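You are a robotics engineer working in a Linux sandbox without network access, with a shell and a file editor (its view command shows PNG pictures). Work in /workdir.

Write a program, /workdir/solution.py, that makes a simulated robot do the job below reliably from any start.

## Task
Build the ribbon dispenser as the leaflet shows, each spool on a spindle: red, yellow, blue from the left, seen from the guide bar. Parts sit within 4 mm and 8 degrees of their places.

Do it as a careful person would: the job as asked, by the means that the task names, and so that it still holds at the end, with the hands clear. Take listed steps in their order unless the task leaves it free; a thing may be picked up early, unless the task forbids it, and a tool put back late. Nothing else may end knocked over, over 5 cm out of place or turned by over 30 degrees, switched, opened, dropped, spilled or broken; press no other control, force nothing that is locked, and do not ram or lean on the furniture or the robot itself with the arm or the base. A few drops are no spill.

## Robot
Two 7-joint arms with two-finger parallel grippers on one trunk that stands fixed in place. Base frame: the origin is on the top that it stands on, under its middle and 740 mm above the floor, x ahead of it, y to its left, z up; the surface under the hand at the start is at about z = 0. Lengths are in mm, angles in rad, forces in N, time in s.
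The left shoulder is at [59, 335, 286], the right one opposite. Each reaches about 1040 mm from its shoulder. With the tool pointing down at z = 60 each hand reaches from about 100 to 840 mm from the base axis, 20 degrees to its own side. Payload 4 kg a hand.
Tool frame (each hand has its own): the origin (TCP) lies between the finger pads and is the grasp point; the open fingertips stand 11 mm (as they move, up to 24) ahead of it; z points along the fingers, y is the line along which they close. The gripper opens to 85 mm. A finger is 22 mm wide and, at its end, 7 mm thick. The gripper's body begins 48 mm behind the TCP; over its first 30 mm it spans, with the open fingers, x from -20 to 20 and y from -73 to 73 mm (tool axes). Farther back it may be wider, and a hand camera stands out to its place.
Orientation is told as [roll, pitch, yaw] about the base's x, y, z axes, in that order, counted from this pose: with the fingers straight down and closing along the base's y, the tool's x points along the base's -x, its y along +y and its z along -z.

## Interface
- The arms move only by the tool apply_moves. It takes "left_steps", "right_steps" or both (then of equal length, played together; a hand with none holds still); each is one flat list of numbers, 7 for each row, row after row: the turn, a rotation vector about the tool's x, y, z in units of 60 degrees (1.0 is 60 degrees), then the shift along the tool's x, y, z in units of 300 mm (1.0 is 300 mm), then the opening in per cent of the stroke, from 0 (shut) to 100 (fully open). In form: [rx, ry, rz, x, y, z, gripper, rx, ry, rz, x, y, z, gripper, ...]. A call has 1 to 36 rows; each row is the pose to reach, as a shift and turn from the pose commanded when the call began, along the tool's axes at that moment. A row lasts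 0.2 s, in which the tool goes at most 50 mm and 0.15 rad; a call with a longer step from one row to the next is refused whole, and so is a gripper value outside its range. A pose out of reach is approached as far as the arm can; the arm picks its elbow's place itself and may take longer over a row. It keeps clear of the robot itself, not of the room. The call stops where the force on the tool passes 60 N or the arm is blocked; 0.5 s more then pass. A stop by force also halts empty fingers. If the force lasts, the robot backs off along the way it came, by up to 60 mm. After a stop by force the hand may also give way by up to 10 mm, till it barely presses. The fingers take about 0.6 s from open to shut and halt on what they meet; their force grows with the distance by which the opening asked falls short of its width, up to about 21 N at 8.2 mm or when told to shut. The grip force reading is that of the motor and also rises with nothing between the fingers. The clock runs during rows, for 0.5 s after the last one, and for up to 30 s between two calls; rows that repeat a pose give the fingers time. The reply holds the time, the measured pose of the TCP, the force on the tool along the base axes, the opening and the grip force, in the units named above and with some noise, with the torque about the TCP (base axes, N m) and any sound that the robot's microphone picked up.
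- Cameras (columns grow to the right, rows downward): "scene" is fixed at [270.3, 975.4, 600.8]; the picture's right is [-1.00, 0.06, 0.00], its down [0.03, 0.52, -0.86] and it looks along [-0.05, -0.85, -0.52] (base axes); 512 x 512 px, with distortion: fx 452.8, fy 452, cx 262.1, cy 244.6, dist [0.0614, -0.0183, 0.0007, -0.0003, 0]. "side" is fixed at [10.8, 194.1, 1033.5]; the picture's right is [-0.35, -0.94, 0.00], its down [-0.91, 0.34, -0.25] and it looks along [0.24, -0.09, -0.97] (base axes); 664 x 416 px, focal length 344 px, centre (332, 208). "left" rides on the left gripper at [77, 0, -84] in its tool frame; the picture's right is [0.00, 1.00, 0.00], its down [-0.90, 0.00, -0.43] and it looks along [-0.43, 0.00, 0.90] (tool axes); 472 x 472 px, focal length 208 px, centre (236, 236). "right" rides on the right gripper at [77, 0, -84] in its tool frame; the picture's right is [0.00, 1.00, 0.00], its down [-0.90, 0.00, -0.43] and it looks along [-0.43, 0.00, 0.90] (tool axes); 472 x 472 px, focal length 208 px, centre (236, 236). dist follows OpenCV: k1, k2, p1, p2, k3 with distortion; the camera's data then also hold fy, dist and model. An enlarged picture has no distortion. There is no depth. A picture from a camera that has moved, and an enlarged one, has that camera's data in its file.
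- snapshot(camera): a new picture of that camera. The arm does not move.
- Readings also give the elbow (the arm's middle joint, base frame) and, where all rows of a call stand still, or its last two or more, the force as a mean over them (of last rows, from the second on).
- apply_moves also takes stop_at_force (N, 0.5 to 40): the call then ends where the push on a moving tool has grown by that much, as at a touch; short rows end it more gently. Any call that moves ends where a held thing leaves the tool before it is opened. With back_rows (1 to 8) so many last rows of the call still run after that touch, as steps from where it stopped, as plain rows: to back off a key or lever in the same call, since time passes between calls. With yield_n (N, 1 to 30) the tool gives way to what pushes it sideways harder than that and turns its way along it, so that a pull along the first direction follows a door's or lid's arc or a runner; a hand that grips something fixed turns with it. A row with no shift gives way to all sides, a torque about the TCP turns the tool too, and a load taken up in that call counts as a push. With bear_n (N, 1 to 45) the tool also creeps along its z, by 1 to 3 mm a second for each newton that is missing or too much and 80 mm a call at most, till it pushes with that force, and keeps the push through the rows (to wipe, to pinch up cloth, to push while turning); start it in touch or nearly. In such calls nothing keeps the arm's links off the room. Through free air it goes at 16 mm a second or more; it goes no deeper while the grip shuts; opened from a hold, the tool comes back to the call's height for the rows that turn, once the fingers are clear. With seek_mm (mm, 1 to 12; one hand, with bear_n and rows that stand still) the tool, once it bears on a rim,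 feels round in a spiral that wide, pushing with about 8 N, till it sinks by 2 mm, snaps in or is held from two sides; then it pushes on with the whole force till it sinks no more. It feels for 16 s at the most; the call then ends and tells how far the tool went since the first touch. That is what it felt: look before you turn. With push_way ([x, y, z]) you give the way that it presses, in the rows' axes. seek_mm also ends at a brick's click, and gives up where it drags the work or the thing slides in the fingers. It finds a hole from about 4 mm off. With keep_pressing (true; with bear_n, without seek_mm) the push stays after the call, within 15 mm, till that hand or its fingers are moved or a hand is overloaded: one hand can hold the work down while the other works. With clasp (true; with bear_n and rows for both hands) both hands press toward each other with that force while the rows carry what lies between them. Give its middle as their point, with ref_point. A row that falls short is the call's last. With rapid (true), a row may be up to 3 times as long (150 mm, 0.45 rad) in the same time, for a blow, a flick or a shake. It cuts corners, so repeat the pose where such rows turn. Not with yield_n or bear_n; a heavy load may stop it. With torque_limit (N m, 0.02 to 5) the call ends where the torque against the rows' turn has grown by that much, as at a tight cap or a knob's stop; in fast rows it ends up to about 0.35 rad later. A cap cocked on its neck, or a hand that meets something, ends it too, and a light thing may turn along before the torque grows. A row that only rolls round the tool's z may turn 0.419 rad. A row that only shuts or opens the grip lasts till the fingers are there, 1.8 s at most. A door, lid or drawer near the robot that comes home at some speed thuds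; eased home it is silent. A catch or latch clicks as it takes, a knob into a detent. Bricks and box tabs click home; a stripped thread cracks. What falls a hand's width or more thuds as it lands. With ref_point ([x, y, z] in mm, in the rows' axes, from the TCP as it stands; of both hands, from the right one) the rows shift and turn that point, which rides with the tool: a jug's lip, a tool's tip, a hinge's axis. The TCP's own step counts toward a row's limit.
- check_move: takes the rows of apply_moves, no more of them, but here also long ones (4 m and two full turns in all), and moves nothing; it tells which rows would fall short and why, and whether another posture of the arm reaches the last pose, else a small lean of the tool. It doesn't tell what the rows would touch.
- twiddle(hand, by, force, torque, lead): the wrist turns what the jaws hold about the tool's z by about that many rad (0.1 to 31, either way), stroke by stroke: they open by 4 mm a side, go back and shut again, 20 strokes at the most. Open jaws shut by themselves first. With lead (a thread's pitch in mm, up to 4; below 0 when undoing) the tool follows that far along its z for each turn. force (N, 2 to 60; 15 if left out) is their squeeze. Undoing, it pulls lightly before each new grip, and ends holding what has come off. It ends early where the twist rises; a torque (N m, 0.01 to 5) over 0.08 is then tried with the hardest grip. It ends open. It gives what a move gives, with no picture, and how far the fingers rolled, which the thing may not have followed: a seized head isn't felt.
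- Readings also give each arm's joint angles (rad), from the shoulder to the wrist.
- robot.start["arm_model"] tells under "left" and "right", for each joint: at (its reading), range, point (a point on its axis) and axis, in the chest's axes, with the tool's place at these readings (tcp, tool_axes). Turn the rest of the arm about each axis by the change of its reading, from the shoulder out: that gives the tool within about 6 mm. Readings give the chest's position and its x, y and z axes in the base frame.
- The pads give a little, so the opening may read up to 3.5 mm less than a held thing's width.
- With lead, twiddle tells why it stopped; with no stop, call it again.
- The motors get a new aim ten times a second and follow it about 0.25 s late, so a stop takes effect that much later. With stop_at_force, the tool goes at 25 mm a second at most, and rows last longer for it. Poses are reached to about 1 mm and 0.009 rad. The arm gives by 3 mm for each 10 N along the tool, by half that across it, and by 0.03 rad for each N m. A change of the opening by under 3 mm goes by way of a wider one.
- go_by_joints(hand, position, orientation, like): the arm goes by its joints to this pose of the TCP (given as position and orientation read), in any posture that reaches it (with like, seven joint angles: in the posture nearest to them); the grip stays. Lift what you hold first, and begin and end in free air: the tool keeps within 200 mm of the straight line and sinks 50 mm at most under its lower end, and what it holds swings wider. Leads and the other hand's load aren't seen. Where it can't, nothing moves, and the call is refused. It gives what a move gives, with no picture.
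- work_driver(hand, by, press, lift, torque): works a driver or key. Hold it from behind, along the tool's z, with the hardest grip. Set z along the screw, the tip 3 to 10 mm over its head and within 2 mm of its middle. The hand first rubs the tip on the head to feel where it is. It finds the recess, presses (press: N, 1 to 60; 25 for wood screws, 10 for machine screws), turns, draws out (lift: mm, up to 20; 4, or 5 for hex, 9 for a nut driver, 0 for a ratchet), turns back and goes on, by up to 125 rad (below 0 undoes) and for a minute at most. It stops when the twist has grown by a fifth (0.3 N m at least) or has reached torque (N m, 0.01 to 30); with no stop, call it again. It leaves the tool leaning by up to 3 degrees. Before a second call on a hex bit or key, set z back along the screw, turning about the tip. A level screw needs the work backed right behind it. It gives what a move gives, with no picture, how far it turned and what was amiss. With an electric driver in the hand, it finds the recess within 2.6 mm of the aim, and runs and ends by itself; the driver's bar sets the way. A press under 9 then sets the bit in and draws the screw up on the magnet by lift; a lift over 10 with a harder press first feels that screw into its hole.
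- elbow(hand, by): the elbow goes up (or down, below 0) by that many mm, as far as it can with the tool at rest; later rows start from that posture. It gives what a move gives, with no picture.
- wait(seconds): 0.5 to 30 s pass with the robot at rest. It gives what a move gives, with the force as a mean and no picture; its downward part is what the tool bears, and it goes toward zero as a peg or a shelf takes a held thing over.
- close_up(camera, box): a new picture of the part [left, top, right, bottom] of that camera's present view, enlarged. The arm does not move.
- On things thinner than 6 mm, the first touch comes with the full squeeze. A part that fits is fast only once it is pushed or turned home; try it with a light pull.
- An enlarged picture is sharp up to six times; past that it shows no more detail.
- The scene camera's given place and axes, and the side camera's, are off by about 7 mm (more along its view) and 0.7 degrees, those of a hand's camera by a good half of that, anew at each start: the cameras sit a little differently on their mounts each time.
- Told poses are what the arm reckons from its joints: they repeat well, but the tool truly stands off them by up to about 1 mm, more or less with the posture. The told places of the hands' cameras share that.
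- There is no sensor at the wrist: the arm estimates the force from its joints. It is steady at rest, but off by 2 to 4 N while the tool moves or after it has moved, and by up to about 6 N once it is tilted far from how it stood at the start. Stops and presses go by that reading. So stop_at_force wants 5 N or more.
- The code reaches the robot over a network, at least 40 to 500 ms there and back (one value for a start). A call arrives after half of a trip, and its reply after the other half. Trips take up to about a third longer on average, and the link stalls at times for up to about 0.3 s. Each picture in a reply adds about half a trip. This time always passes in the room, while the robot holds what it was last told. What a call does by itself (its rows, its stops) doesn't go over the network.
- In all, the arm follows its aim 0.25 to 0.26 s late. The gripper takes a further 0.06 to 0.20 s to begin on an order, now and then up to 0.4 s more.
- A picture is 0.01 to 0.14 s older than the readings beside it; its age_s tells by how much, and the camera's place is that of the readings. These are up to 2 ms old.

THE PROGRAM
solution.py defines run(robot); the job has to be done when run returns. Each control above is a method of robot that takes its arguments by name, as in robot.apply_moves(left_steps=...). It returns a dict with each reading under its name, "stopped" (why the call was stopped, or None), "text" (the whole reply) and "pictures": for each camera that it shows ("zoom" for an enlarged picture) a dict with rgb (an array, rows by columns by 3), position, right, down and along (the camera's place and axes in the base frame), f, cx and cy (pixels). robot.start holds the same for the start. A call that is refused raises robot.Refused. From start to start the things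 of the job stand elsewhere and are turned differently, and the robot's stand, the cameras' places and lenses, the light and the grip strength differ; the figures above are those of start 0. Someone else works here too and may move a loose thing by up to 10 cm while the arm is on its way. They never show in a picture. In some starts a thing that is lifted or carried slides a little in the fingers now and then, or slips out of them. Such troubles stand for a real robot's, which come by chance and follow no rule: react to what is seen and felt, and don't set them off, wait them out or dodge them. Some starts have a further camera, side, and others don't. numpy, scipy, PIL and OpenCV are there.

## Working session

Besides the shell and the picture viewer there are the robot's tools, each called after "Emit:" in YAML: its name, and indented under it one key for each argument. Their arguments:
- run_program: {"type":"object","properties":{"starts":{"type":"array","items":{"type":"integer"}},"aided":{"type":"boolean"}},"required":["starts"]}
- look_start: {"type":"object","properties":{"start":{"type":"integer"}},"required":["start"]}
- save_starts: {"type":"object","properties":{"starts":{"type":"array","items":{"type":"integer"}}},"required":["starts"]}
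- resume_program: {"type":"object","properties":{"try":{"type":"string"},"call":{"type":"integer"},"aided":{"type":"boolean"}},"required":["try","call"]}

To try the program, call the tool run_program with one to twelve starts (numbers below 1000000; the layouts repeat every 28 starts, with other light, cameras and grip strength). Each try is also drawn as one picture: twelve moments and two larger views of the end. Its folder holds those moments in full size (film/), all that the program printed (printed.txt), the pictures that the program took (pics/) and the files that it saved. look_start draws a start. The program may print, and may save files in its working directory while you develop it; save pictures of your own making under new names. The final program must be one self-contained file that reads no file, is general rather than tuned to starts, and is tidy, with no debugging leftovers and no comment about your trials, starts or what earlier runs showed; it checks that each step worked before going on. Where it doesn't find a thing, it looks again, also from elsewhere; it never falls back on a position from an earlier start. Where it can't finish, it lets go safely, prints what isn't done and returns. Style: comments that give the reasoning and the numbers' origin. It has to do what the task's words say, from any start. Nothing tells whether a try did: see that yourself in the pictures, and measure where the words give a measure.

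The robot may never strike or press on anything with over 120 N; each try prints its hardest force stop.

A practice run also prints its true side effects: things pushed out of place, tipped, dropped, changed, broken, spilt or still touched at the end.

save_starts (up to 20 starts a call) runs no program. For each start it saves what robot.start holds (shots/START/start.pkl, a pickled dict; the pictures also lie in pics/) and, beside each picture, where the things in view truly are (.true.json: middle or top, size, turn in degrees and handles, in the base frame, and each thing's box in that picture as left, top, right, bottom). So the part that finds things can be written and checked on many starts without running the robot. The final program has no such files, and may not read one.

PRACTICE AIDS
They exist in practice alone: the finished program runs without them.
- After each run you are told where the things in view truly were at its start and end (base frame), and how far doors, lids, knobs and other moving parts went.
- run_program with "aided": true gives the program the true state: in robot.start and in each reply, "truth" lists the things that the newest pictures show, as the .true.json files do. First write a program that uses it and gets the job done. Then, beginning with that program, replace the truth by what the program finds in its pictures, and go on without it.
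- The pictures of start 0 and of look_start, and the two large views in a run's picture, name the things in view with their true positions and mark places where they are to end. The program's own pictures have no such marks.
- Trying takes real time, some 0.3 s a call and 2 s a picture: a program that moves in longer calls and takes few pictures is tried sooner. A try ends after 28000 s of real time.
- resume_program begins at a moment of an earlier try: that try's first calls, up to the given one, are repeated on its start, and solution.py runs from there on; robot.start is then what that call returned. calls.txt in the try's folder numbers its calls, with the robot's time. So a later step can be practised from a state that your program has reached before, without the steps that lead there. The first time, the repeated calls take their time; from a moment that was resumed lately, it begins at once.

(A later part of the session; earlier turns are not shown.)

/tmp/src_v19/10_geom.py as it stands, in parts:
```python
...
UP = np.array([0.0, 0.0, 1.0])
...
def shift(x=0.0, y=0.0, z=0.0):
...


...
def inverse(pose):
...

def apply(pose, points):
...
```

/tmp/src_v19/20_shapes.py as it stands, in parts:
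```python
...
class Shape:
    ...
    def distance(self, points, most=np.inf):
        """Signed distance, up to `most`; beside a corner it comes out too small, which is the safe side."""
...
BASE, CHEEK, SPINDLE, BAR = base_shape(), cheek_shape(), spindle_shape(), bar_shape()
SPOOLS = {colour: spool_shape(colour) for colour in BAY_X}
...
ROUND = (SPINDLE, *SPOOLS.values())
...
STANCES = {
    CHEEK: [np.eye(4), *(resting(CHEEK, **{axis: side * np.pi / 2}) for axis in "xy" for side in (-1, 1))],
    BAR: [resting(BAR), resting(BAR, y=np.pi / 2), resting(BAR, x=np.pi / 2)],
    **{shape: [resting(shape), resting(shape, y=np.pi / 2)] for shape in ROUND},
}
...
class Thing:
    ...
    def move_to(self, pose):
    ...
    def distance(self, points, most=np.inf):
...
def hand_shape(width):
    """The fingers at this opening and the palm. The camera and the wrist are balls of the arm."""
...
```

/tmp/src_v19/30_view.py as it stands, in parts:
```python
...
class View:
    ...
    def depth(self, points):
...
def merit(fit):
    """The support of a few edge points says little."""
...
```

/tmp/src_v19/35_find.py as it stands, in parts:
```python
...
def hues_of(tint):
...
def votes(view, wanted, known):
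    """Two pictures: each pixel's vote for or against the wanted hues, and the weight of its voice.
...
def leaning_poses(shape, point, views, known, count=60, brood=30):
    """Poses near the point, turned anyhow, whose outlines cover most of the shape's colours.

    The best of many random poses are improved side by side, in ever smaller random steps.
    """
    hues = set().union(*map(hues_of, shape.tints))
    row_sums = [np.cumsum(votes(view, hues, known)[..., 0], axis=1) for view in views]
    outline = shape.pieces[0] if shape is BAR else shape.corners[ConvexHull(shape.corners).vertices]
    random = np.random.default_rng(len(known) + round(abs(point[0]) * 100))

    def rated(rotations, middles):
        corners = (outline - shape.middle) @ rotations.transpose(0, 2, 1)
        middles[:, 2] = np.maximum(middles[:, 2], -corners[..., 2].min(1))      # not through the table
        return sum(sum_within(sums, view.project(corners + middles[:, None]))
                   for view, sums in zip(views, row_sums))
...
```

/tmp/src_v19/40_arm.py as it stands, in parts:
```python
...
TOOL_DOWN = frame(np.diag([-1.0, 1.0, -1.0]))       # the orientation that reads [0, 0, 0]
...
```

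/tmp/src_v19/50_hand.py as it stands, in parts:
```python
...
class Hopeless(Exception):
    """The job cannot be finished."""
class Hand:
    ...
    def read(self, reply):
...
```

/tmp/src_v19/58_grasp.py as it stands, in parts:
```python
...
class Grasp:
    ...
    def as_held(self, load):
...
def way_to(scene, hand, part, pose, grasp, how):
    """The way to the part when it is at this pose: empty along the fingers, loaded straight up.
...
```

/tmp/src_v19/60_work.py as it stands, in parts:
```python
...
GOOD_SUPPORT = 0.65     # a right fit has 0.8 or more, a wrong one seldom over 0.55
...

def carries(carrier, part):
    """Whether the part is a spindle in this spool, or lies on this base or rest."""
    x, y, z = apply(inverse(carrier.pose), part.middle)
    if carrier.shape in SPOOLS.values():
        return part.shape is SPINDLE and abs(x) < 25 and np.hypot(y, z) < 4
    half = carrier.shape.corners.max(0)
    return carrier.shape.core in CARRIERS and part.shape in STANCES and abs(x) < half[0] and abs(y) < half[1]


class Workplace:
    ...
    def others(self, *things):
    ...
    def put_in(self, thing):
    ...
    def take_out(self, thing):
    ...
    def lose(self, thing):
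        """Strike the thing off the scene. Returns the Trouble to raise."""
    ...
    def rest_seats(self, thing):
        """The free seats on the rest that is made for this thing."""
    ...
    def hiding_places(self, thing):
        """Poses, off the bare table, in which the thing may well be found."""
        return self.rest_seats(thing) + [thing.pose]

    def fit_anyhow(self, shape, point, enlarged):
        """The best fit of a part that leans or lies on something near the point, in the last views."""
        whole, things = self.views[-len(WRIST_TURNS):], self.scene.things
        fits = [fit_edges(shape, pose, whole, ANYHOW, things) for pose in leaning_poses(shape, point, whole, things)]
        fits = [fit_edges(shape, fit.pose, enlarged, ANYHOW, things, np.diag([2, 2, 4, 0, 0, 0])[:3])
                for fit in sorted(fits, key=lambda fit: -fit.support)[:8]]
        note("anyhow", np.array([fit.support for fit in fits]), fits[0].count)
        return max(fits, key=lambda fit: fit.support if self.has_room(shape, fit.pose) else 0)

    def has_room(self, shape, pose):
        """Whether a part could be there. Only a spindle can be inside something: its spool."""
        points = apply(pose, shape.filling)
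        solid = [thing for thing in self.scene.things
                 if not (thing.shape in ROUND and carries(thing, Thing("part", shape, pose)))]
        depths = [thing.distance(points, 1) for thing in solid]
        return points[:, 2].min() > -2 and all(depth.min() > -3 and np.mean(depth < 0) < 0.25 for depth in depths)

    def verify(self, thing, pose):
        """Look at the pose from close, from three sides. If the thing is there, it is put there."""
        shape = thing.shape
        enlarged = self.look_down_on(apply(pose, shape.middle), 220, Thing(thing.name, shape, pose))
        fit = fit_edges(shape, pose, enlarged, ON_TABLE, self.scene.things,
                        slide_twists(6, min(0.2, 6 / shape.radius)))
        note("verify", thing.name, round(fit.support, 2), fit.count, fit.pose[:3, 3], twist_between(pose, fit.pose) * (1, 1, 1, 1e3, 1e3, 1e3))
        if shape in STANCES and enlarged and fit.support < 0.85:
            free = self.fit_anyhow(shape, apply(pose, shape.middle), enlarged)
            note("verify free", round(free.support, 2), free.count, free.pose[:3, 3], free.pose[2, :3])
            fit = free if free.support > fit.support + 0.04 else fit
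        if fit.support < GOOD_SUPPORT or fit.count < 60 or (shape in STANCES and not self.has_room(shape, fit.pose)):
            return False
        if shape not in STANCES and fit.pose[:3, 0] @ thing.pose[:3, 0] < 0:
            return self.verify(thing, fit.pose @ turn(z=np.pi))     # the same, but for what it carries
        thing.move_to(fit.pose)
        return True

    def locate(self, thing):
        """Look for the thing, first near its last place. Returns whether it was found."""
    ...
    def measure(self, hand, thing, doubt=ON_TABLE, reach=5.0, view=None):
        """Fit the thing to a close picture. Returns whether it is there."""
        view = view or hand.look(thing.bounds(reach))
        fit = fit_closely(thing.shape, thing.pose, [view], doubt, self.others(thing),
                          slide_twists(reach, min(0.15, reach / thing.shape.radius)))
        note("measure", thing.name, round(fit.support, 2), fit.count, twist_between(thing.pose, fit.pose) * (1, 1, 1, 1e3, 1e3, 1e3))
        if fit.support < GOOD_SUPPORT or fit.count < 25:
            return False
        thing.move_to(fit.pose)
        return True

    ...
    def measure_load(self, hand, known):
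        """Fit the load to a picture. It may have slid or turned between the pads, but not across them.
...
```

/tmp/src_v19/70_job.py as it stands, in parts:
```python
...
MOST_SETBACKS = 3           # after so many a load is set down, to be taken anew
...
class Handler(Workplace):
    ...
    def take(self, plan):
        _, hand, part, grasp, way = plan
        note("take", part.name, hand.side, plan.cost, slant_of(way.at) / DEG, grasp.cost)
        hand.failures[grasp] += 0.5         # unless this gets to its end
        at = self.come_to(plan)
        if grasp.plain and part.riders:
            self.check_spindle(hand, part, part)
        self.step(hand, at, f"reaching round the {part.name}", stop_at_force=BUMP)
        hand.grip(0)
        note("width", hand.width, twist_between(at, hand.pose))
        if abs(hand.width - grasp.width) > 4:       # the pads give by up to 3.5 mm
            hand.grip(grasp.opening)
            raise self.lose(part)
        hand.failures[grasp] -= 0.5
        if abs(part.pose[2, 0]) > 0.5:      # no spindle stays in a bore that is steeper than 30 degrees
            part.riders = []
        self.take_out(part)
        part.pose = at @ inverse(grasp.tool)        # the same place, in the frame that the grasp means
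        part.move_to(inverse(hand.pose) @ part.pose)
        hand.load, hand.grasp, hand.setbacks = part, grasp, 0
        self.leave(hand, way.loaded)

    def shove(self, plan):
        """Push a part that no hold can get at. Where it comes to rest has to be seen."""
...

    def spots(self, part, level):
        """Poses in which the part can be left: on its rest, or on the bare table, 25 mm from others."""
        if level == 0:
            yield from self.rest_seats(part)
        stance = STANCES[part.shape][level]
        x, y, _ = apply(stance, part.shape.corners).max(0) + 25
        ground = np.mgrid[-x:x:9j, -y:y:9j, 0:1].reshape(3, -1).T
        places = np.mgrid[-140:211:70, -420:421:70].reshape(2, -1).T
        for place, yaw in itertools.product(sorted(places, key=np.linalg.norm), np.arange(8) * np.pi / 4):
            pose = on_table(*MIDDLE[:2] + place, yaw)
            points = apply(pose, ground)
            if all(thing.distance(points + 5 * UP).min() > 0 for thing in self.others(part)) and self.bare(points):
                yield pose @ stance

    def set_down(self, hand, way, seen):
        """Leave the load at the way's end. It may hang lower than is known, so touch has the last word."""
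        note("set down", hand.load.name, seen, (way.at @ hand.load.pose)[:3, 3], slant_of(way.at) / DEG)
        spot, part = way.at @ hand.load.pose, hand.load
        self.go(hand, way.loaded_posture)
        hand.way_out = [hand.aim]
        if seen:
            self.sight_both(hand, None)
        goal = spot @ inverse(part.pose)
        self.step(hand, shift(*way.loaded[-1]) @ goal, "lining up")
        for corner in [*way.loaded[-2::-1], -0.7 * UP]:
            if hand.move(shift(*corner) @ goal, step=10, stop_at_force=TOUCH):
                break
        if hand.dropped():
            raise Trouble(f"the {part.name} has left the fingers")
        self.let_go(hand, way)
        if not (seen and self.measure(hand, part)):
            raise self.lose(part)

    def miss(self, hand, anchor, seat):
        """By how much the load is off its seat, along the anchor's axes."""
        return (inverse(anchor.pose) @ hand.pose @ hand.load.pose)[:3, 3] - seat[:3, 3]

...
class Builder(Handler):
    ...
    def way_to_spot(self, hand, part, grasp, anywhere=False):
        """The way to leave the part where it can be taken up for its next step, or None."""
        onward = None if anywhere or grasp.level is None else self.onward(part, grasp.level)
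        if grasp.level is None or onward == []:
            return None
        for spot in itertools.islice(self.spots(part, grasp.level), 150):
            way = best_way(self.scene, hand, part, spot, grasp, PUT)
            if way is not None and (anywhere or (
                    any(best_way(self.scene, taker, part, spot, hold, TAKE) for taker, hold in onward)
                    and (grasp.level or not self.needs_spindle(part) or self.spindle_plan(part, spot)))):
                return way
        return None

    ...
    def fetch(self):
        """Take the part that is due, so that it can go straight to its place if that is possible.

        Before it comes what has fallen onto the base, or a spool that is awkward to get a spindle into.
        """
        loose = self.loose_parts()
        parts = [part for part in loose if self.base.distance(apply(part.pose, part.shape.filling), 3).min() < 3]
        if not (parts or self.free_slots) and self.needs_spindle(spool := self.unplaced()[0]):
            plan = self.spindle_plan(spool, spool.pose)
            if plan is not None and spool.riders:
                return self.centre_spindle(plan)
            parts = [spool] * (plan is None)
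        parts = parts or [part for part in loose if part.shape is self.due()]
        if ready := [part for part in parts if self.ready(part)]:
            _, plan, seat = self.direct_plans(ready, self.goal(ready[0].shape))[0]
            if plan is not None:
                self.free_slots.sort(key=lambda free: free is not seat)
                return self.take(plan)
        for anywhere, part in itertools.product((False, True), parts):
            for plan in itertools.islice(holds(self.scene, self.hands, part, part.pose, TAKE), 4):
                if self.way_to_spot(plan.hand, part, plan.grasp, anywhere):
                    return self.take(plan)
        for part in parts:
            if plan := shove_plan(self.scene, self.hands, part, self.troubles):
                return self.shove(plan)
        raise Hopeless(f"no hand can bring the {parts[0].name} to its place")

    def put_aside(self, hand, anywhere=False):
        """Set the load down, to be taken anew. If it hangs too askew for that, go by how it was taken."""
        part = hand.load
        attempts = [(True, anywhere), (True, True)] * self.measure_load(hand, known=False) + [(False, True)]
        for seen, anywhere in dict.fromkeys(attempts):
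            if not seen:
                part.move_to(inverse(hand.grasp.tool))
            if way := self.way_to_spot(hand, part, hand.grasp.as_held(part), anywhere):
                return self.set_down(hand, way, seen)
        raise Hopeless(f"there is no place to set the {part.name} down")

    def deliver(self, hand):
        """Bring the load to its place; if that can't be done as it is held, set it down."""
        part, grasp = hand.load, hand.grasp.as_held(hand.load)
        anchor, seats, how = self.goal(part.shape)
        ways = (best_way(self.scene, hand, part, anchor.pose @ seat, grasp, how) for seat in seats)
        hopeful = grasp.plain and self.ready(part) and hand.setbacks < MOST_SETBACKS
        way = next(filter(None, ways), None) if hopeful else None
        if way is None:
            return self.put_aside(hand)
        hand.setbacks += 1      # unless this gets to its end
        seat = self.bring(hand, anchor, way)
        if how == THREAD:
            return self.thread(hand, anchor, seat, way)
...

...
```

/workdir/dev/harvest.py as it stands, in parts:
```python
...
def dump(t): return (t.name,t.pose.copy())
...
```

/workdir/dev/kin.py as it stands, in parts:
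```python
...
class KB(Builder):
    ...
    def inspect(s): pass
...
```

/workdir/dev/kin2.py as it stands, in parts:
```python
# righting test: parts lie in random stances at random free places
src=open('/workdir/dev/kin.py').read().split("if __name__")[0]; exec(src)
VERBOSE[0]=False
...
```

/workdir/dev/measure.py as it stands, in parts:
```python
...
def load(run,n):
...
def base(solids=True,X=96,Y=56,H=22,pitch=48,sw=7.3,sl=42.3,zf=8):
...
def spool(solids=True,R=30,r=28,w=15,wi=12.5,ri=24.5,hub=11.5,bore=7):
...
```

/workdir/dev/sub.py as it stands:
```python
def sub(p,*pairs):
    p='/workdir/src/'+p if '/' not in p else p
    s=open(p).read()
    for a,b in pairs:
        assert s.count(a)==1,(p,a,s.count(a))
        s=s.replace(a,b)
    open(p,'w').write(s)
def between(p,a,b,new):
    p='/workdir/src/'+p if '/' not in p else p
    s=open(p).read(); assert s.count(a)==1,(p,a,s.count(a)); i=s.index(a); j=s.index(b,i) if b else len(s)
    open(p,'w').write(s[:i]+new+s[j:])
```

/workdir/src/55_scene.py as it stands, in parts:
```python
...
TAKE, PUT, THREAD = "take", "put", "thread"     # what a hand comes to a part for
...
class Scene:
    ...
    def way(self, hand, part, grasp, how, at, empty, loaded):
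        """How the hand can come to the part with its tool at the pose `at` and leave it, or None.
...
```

```bash
cd /workdir; cat > /tmp/e.py <<'E'
exec(open('/workdir/dev/sub.py').read())
sub('35_find.py',('''whose outlines cover most of the shape's colours.''','''whose outlines cover most of the shape's colour.'''),
('''    hues = set().union(*map(hues_of, shape.tints))
    row_sums = [np.cumsum(votes(view, hues, known)[..., 0], axis=1) for view in views]''',
'''    row_sums = [np.cumsum(votes(view, hues_of(shape.colour), known)[..., 0], axis=1) for view in views]'''))
sub('60_work.py',('''def carries(carrier, part):''','''def convinces(shape, fit, least_count):
    """A spindle mirrors the table, which fades its outline, so less support has to do for it."""
    return fit.count >= least_count and fit.support > (0.5 if shape is SPINDLE else GOOD_SUPPORT)


def carries(carrier, part):'''),
('''        return self.rest_seats(thing) + [thing.pose]
''','''        bores = [spool.pose for spool in self.scene.things if spool.shape in SPOOLS.values() and not spool.riders]
        return self.rest_seats(thing) + bores * (thing.shape is SPINDLE) + [thing.pose]
'''),
('''        return max(fits, key=lambda fit: fit.support if self.has_room(shape, fit.pose) else 0)
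''','''        return max(fits, key=lambda fit: merit(fit) if self.has_room(shape, fit.pose) else 0)
'''),
('''            fit = free if free.support > fit.support + 0.04 else fit
        if fit.support < GOOD_SUPPORT or fit.count < 60 or (shape in STANCES and not self.has_room(shape, fit.pose)):
            return False
''','''            fit = free if merit(free) > max(merit(fit) + 0.04, 0.6) else fit
        if not convinces(shape, fit, 60) or (shape in STANCES and not self.has_room(shape, fit.pose)):
            return False
'''),
('''        thing.move_to(fit.pose)
        return True

    def locate''','''        for other in self.in_the_way(shape, fit.pose) if shape in STANCES else []:
            self.lose(other)
        thing.move_to(fit.pose)
        return True

    def locate'''),
('''        if fit.support < GOOD_SUPPORT or fit.count < 25:
            return False
        thing.move_to(fit.pose)''','''        if not convinces(thing.shape, fit, 25):
            return False
        thing.move_to(fit.pose)'''),
('''        if fit.support < GOOD_SUPPORT or fit.count < 25:
            return False
        hand.load.move_to''','''        if merit(fit) < 0.62:
            return False
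        hand.load.move_to'''))
between('60_work.py','    def has_room(','    def verify(','''    def in_the_way(self, shape, pose):
        """The things that a part at this pose would be inside of. A spindle may be in its spool."""
        points = apply(pose, shape.filling)
        depths = {thing: thing.distance(points, 1) for thing in self.scene.things
                  if not (thing.shape in ROUND and carries(thing, Thing("part", shape, pose)))}
        return [thing for thing, depth in depths.items() if depth.min() < -3 or np.mean(depth < 0) > 0.25]

    def has_room(self, shape, pose):
        """Whether a part could be there. A larger part may have knocked a spindle away unnoticed."""
        return apply(pose, shape.corners)[:, 2].min() > -2.5 and all(
            thing.shape is SPINDLE and shape is not SPINDLE for thing in self.in_the_way(shape, pose))

''')
sub('70_job.py',('''            part.riders = []
        self.take_out(part)''','''            for spindle in part.riders:
                self.lose(spindle)
        self.take_out(part)'''),
('''    def spots(self, part, level):
        """Poses in which the part can be left: on its rest, or on the bare table, 25 mm from others."""
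        if level == 0:
            yield from self.rest_seats(part)
        stance = STANCES[part.shape][level]
        x, y, _ = apply(stance, part.shape.corners).max(0) + 25
''','''    def spots(self, part, stance):
        """Poses of the part in this stance on the bare table, 25 mm from other things."""
        x, y, _ = np.abs(apply(stance, part.shape.corners)).max(0) + 25
'''),
('''        for corner in [*way.loaded[-2::-1], -0.7 * UP]:''','''        for corner in [*way.loaded[-2::-1], -(0.7 if seen else 40) * UP]:'''),
('''    def miss(self, hand, anchor, seat):''','''    def dump(self, hand):
        """Let a load that hangs nobody knows how sink onto open ground from the upright hand."""
        part, grasp = hand.load, hand.grasp
        part.move_to(inverse(grasp.tool))
        body = np.vstack([apply(part.pose, part.shape.corners), hand_shape(round(grasp.release)).corners])
        for spot in self.spots(part, shift(z=body[:, 2].max()) @ TOOL_DOWN @ part.pose):
            if way := way_to(self.scene, hand, part, spot, grasp, PUT):
                return self.set_down(hand, way, seen=False)
        raise Hopeless(f"there is no place to set the {part.name} down")

    def miss(self, hand, anchor, seat):'''),
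('''        for spot in itertools.islice(self.spots(part, grasp.level), 150):
''','''        spots = itertools.islice(self.spots(part, STANCES[part.shape][grasp.level]), 150)
        for spot in itertools.chain([] if grasp.level else self.rest_seats(part), spots):
'''),
('''        parts = [part for part in loose if self.base.distance(apply(part.pose, part.shape.filling), 3).min() < 3]
''','''        parts = [part for part in loose if carries(self.base, part)
                 or self.base.distance(apply(part.pose, part.shape.filling), 3).min() < 3]
'''),
('''                return self.shove(plan)
        raise Hopeless''','''                return self.shove(plan)
        if self.troubles < 3:       # it may not quite lie as it seemed to
            raise self.lose(parts[0])
        raise Hopeless'''),
('''        if way is None:
            return self.put_aside(hand)
''','''        if way is None:
            hand.failures[hand.grasp] += hand.setbacks / MOST_SETBACKS
            return self.put_aside(hand)
'''))
between('70_job.py','    def put_aside(','    def deliver(','''    def put_aside(self, hand, anywhere=False):
        """Set the load down, to be taken anew."""
        hand.setbacks += 1
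        if hand.setbacks <= 2 * MOST_SETBACKS and self.measure_load(hand, known=False):
            for anywhere in sorted({anywhere, True}):
                if way := self.way_to_spot(hand, hand.load, hand.grasp.as_held(hand.load), anywhere):
                    return self.set_down(hand, way, seen=True)
        return self.dump(hand)

''')
E
python3 /tmp/e.py; grep -n "setbacks" src/*.py; cat dev/kin.py | head -80
```

```text
src/50_hand.py:28:        self.setbacks = 0       # how often this load has failed to get to its place
src/70_job.py:70:        hand.load, hand.grasp, hand.setbacks = part, grasp, 0
src/70_job.py:109:            hand.setbacks = MOST_SETBACKS
src/70_job.py:413:        hand.setbacks += 1
src/70_job.py:414:        if hand.setbacks <= 2 * MOST_SETBACKS and self.measure_load(hand, known=False):
src/70_job.py:425:        hopeful = grasp.plain and self.ready(part) and hand.setbacks < MOST_SETBACKS
src/70_job.py:428:            hand.failures[hand.grasp] += hand.setbacks / MOST_SETBACKS
src/70_job.py:430:        hand.setbacks += 1      # unless this gets to its end
# offline planning test: perfect arm, perfect eyes
exec(open('/workdir/dev/env.py').read())
import io,contextlib
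class KHand(Hand):
    def follow(s,poses,opening=None,**o):
        s.opening=s.opening if opening is None else float(opening)
        for p in poses:
            sw=np.arange(-60,61,3)*DEG; q,sl=s.arm.solve(np.tile(p,(len(sw),1,1)),sw)
            s.posture=q[np.abs(q-s.posture).max(1).argmin()]
        s.aim=s.pose=poses[-1]
        s.width=s.opening if s.opening>0 else s.expect
        return None
    def swing(s,posture):
        s.posture=posture; s.aim=s.pose=s.arm.tools(posture[None])[0]; s.legs+=1; return None
    legs=0; expect=0
    def look(s,*a,**k): return None
class KB(Builder):
    def measure(s,*a,**k): return True
    def measure_load(s,*a,**k): return True
    def stick_out(s,h,seen): return 0.0
    def centre_spindle(s,plan):
        s.out.append("C%s%.0f(%.1f)"%(plan.hand.side[0].upper(),slant_of(plan.pick.at)/DEG,plan.cost)); plan.hand.expect=43; g=plan.hand.grip; plan.hand.grip=lambda o: g(max(o,43)); Builder.centre_spindle(s,plan); del plan.hand.grip
    def bare(s,pts): return True
    def take(s,plan):
        plan.hand.expect=plan.grasp.width
        s.out.append('%s%s%.0f(%.1f)'%(plan.part.name[:3],plan.hand.side[0].upper(),slant_of(plan.pick.at)/DEG,plan.cost)); Builder.take(s,plan)
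    def set_down(s,hand,way,seen): s.out.append('DOWN%s'%(way.at@hand.load.pose)[:3,3].round()); Builder.set_down(s,hand,way,seen)
    def confirm(s,hand,part,seat):
        part.move_to(min(same_poses(part.shape, s.base.pose @ seat), key=lambda pose: apart(pose, part.pose)[1]))
    def inspect(s): pass
    def survey(s): pass
def make(k,things=None):
    st=pickle.load(open(f'/workdir/shots/{k}/start.pkl','rb'))
    b=KB(FakeRobot(st)); b.out=[]
    for h in b.hands: h.__class__=KHand
    b.scene.things=things or true_things(k); b.scene.clutter=CLUTTER_HEIGHT; b.base=b.named('base')[0]
    b.scene.fence=np.array([[-1.,0,-75.]]) if FENCE else b.scene.fence
    b.choose_parks()
    for h in b.hands: h.swing(h.park)
    return b
FENCE=False
if __name__=='__main__':
    VERBOSE[0]=False
    for k in map(int,sys.argv[1:]):
        t=time.process_time(); b=make(k); NOTES.clear()
        try: b.build(); r='ok'
        except Hopeless as e: r='HOPELESS '+str(e)
        print(k,r,'%.0fs'%(time.process_time()-t),'legs',sum(h.legs for h in b.hands),[n.split()[-1] for n in NOTES if 'front' in n],*b.out,flush=True)
```

```bash
cd /workdir; python3 - <<'E'
exec(open('/workdir/dev/sub.py').read())
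sub('70_job.py',('            hand.setbacks = MOST_SETBACKS\n','            hand.setbacks += MOST_SETBACKS\n'))
E
export OMP_NUM_THREADS=1; (python3 dev/kin.py 0 3 6 7 11 > /tmp/k1.txt 2>&1 &  python3 dev/kin2.py 0 1 2 3 > /tmp/k2.txt 2>&1; wait); cut -c1-260 /tmp/k1.txt /tmp/k2.txt; python3 dev/lean_bench.py bench | cut -c1-100; python3 dev/build.py -
```

```text
0 ok 10s legs 32 ['5.26', '4.3'] cheL0(0.3) cheL6(0.4) cheR6(0.7) cheR6(0.7) spiL0(0.3) redL0(0.0) spiL0(0.0) yelL0(0.0) spiL0(0.0) bluL0(0.0) barL0(0.6)
3 ok 18s legs 28 ['4.61', '4.83'] cheL0(0.3) cheR0(0.5) cheR0(0.3) cheR20(1.4) spiR0(0.0) redR0(0.0) spiR0(0.0) yelR0(0.0) spiR6(0.2) bluR0(0.0) barR0(0.6)
6 ok 4s legs 34 ['3.42', '3.42'] cheL0(0.3) cheL0(0.0) cheR0(0.6) cheR0(0.4) spiR0(0.0) redR0(0.0) spiR6(0.2) yelR0(0.0) spiL0(0.3) bluL0(0.0) barL0(0.6)
7 ok 7s legs 32 ['3.97', '3.97'] cheL0(0.3) cheL0(0.0) cheR0(0.3) cheL6(1.5) spiR0(0.3) redR0(0.0) spiR0(0.0) yelR0(0.0) spiR0(0.0) bluR0(0.0) barR0(0.6)
11 ok 31s legs 38 ['10.71', '11.16'] cheR0(0.3) cheR0(0.0) cheL0(0.3) cheR0(1.5) spiR0(0.3) redR12(1.9) spiL0(0.3) yelL0(0.5) spiL0(1.0) bluL28(2.3) barR0(0.9)
0 ok 17s ['cheek2[275. 270.]', 'bar2[393. 172.]'] cheL0(0.3) cheL6(0.4) cheR6(1.0) cheR36(3.1) spiL0(0.3) redL0(0.0) spiL0(0.0) yelL0(0.0) spiL0(0.0) bluL0(0.0) barL36(9.0) DOWN[330.   0.  87.] barR45(5.3) DOWN[260.   0.  10.] barL0(0.9) []
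Traceback (most recent call last):
  File "/workdir/dev/kin2.py", line 20, in <module>
    try: b.build(); res='ok'
         ~~~~~~~^^
  File "/workdir/src/70_job.py", line 511, in build
    if self.act():
       ~~~~~~~~^^
  File "/workdir/src/70_job.py", line 492, in act
    self.look_again(self.missing[0].middle)
    ~~~~~~~~~~~~~~~^^^^^^^^^^^^^^^^^^^^^^^^
  File "/workdir/src/60_work.py", line 301, in look_again
    self.review(near)
    ~~~~~~~~~~~^^^^^^
  File "/workdir/src/60_work.py", line 292, in review
    fit = fit_edges(thing.shape, thing.pose, self.views, ON_TABLE, self.others(thing),
  File "/workdir/src/30_view.py", line 211, in fit_edges
    traces = traces_at(reach, 3, 6.0)
  File "/workdir/src/30_view.py", line 204, in traces_at
    for view in views if view.depth(middle) > 40]
                         ^^^^^^^^^^
AttributeError: 'NoneType' object has no attribute 'depth'
019_start19 233 spindle [0.81, 0.82, 0.82] [269.6  169.05   5.56] 1.5s
019_start19 320 spindle [0.82, 0.83, 0.82] [346.85 184.73   5.84] 1.6s
019_start21 96 cheek [0.96, 0.96, 0.96] [292.09 108.02  18.75] 1.9s
019_start21 169 cheek [0.92, 0.92, 0.92] [281.21 189.95  23.44] 2.0s
019_start21 242 cheek [0.82, 0.82, 0.82] [ 329.73 -202.5    35.84] 1.8s
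019_start21 544 cheek [0.93, 0.93, 0.93] [365.47  -4.25  20.77] 2.1s
019_start21 562 cheek [0.93, 0.94, 0.94] [365.34  -4.03  21.04] 2.2s
019_start22 328 red spool [0.88, 0.88, 0.88] [610.    -3.59  37.77] 2.7s
019_start23 199 red spool [0.95, 0.94, 0.94] [349.45 251.97  92.  ] 3.1s
019_start23 249 red spool [0.95, 0.95, 0.95] [323.35 353.92  25.95] 3.0s
019_start23 269 spindle [0.71, 0.73, 0.74] [345.97 249.18  69.42] 1.9s
019_start23 371 red spool [0.93, 0.93, 0.94] [350.47 253.55  91.41] 3.0s
019_start24 90 cheek [0.9, 0.9, 0.9] [227.14 129.    29.13] 1.9s
019_start24 246 red spool [0.91, 0.92, 0.92] [206.76  52.01  82.65] 2.7s
019_start24 255 red spool [0.81, 0.86, 0.89] [207.26  52.2   83.34] 3.1s
019_start24 282 red spool [0.86, 0.87, 0.87] [206.79  52.2   82.95] 2.4s
```

```bash
cd /workdir; python3 - <<'E'
exec(open('/workdir/dev/sub.py').read())
sub('/workdir/dev/kin.py',('''    def inspect(s): pass
''','''    def inspect(s): pass
    def look_again(s,near):
        s.out.append('LOOK%s'%[t.name for t in s.missing])
        while s.missing: s.put_in(s.missing.pop())
    def shove(s,plan): s.out.append('SHOVE'); Builder.shove(s,plan)
'''))
E
export OMP_NUM_THREADS=1; (python3 dev/kin2.py 1 2 3 > /tmp/k1.txt 2>&1 &  python3 dev/kin2.py 4 5 6 > /tmp/k2.txt 2>&1; wait); cut -c1-330 /tmp/k1.txt /tmp/k2.txt
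```

```text
1 ok 92s ['red spool1[279. 590.]', 'spindle1[175. -78.]'] cheR0(0.3) cheR0(0.0) cheL0(0.3) SHOVE LOOK['cheek'] cheR6(0.9) redL36(4.6) DOWN[260.   0.  28.] spiL0(0.0) redL0(0.3) spiL0(0.0) yelL0(0.7) spiL36(4.3) DOWN[330.  -0.   6.] spiL0(1.3) bluL12(1.1) barL0(0.6) []
2 ok 60s ['bar2[ 380. -153.]', 'blue spool1[261.  11.]'] cheR0(0.3) cheR6(0.6) cheR20(1.4) cheR20(1.8) spiR0(1.3) redL0(1.7) spiR0(0.5) yelL0(0.3) bluL36(4.3) DOWN[330.   0.  28.] spiR0(0.3) bluR0(0.1) barR36(8.9) DOWN[330.   0.  87.] barL45(5.1) DOWN[260.   0.  10.] barL0(0.6) []
3 ok 23s ['cheek1[198. -59.]', 'spindle1[344. -95.]'] cheR0(0.3) cheR0(0.7) cheR20(1.4) cheR0(8.0) DOWN[297. -70.  42.] cheL36(1.7) spiL0(0.0) redL0(0.0) spiL0(0.0) yelL0(0.0) spiL36(4.3) DOWN[330. -70.   6.] spiL0(1.0) bluL0(0.0) barL0(0.6) []
4 ok 39s ['cheek1[251. 139.]', 'bar2[362.  18.]'] cheR0(0.3) cheR0(0.1) cheL0(1.1) cheL36(4.2) spiL0(0.4) redR12(2.3) spiL0(0.3) yelL0(0.7) spiL0(1.0) bluL28(2.2) barL36(9.4) DOWN[330. -70.  87.] barL36(5.0) DOWN[260. -70.  10.] barL0(0.6) []
5 ok 33s ['red spool1[313. 300.]', 'spindle1[328. 264.]'] cheR0(0.3) cheR0(0.0) cheR6(1.5) cheR20(1.6) redR0(7.4) DOWN[400.  -0.  15.] redR36(4.3) DOWN[430. 323.  38.] spiL0(0.3) redL0(1.0) spiL0(0.0) yelL0(1.0) spiL36(4.3) DOWN[330. -70.   6.] spiL0(1.0) bluL0(0.9) barL0(0.9) []
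6 ok 34s ['bar2[ 517. -131.]', 'blue spool1[529. 141.]'] cheL0(0.3) cheL0(0.0) cheR0(0.6) cheR0(0.4) spiR0(0.0) redR0(0.0) spiR6(0.2) yelR0(0.0) bluR36(4.3) DOWN[260.   0.  28.] spiL0(0.3) bluL0(0.0) barL36(9.9) DOWN[260.   0.  87.] barL36(5.7) DOWN[260.  70.  10.] barL0(0.6) []
```

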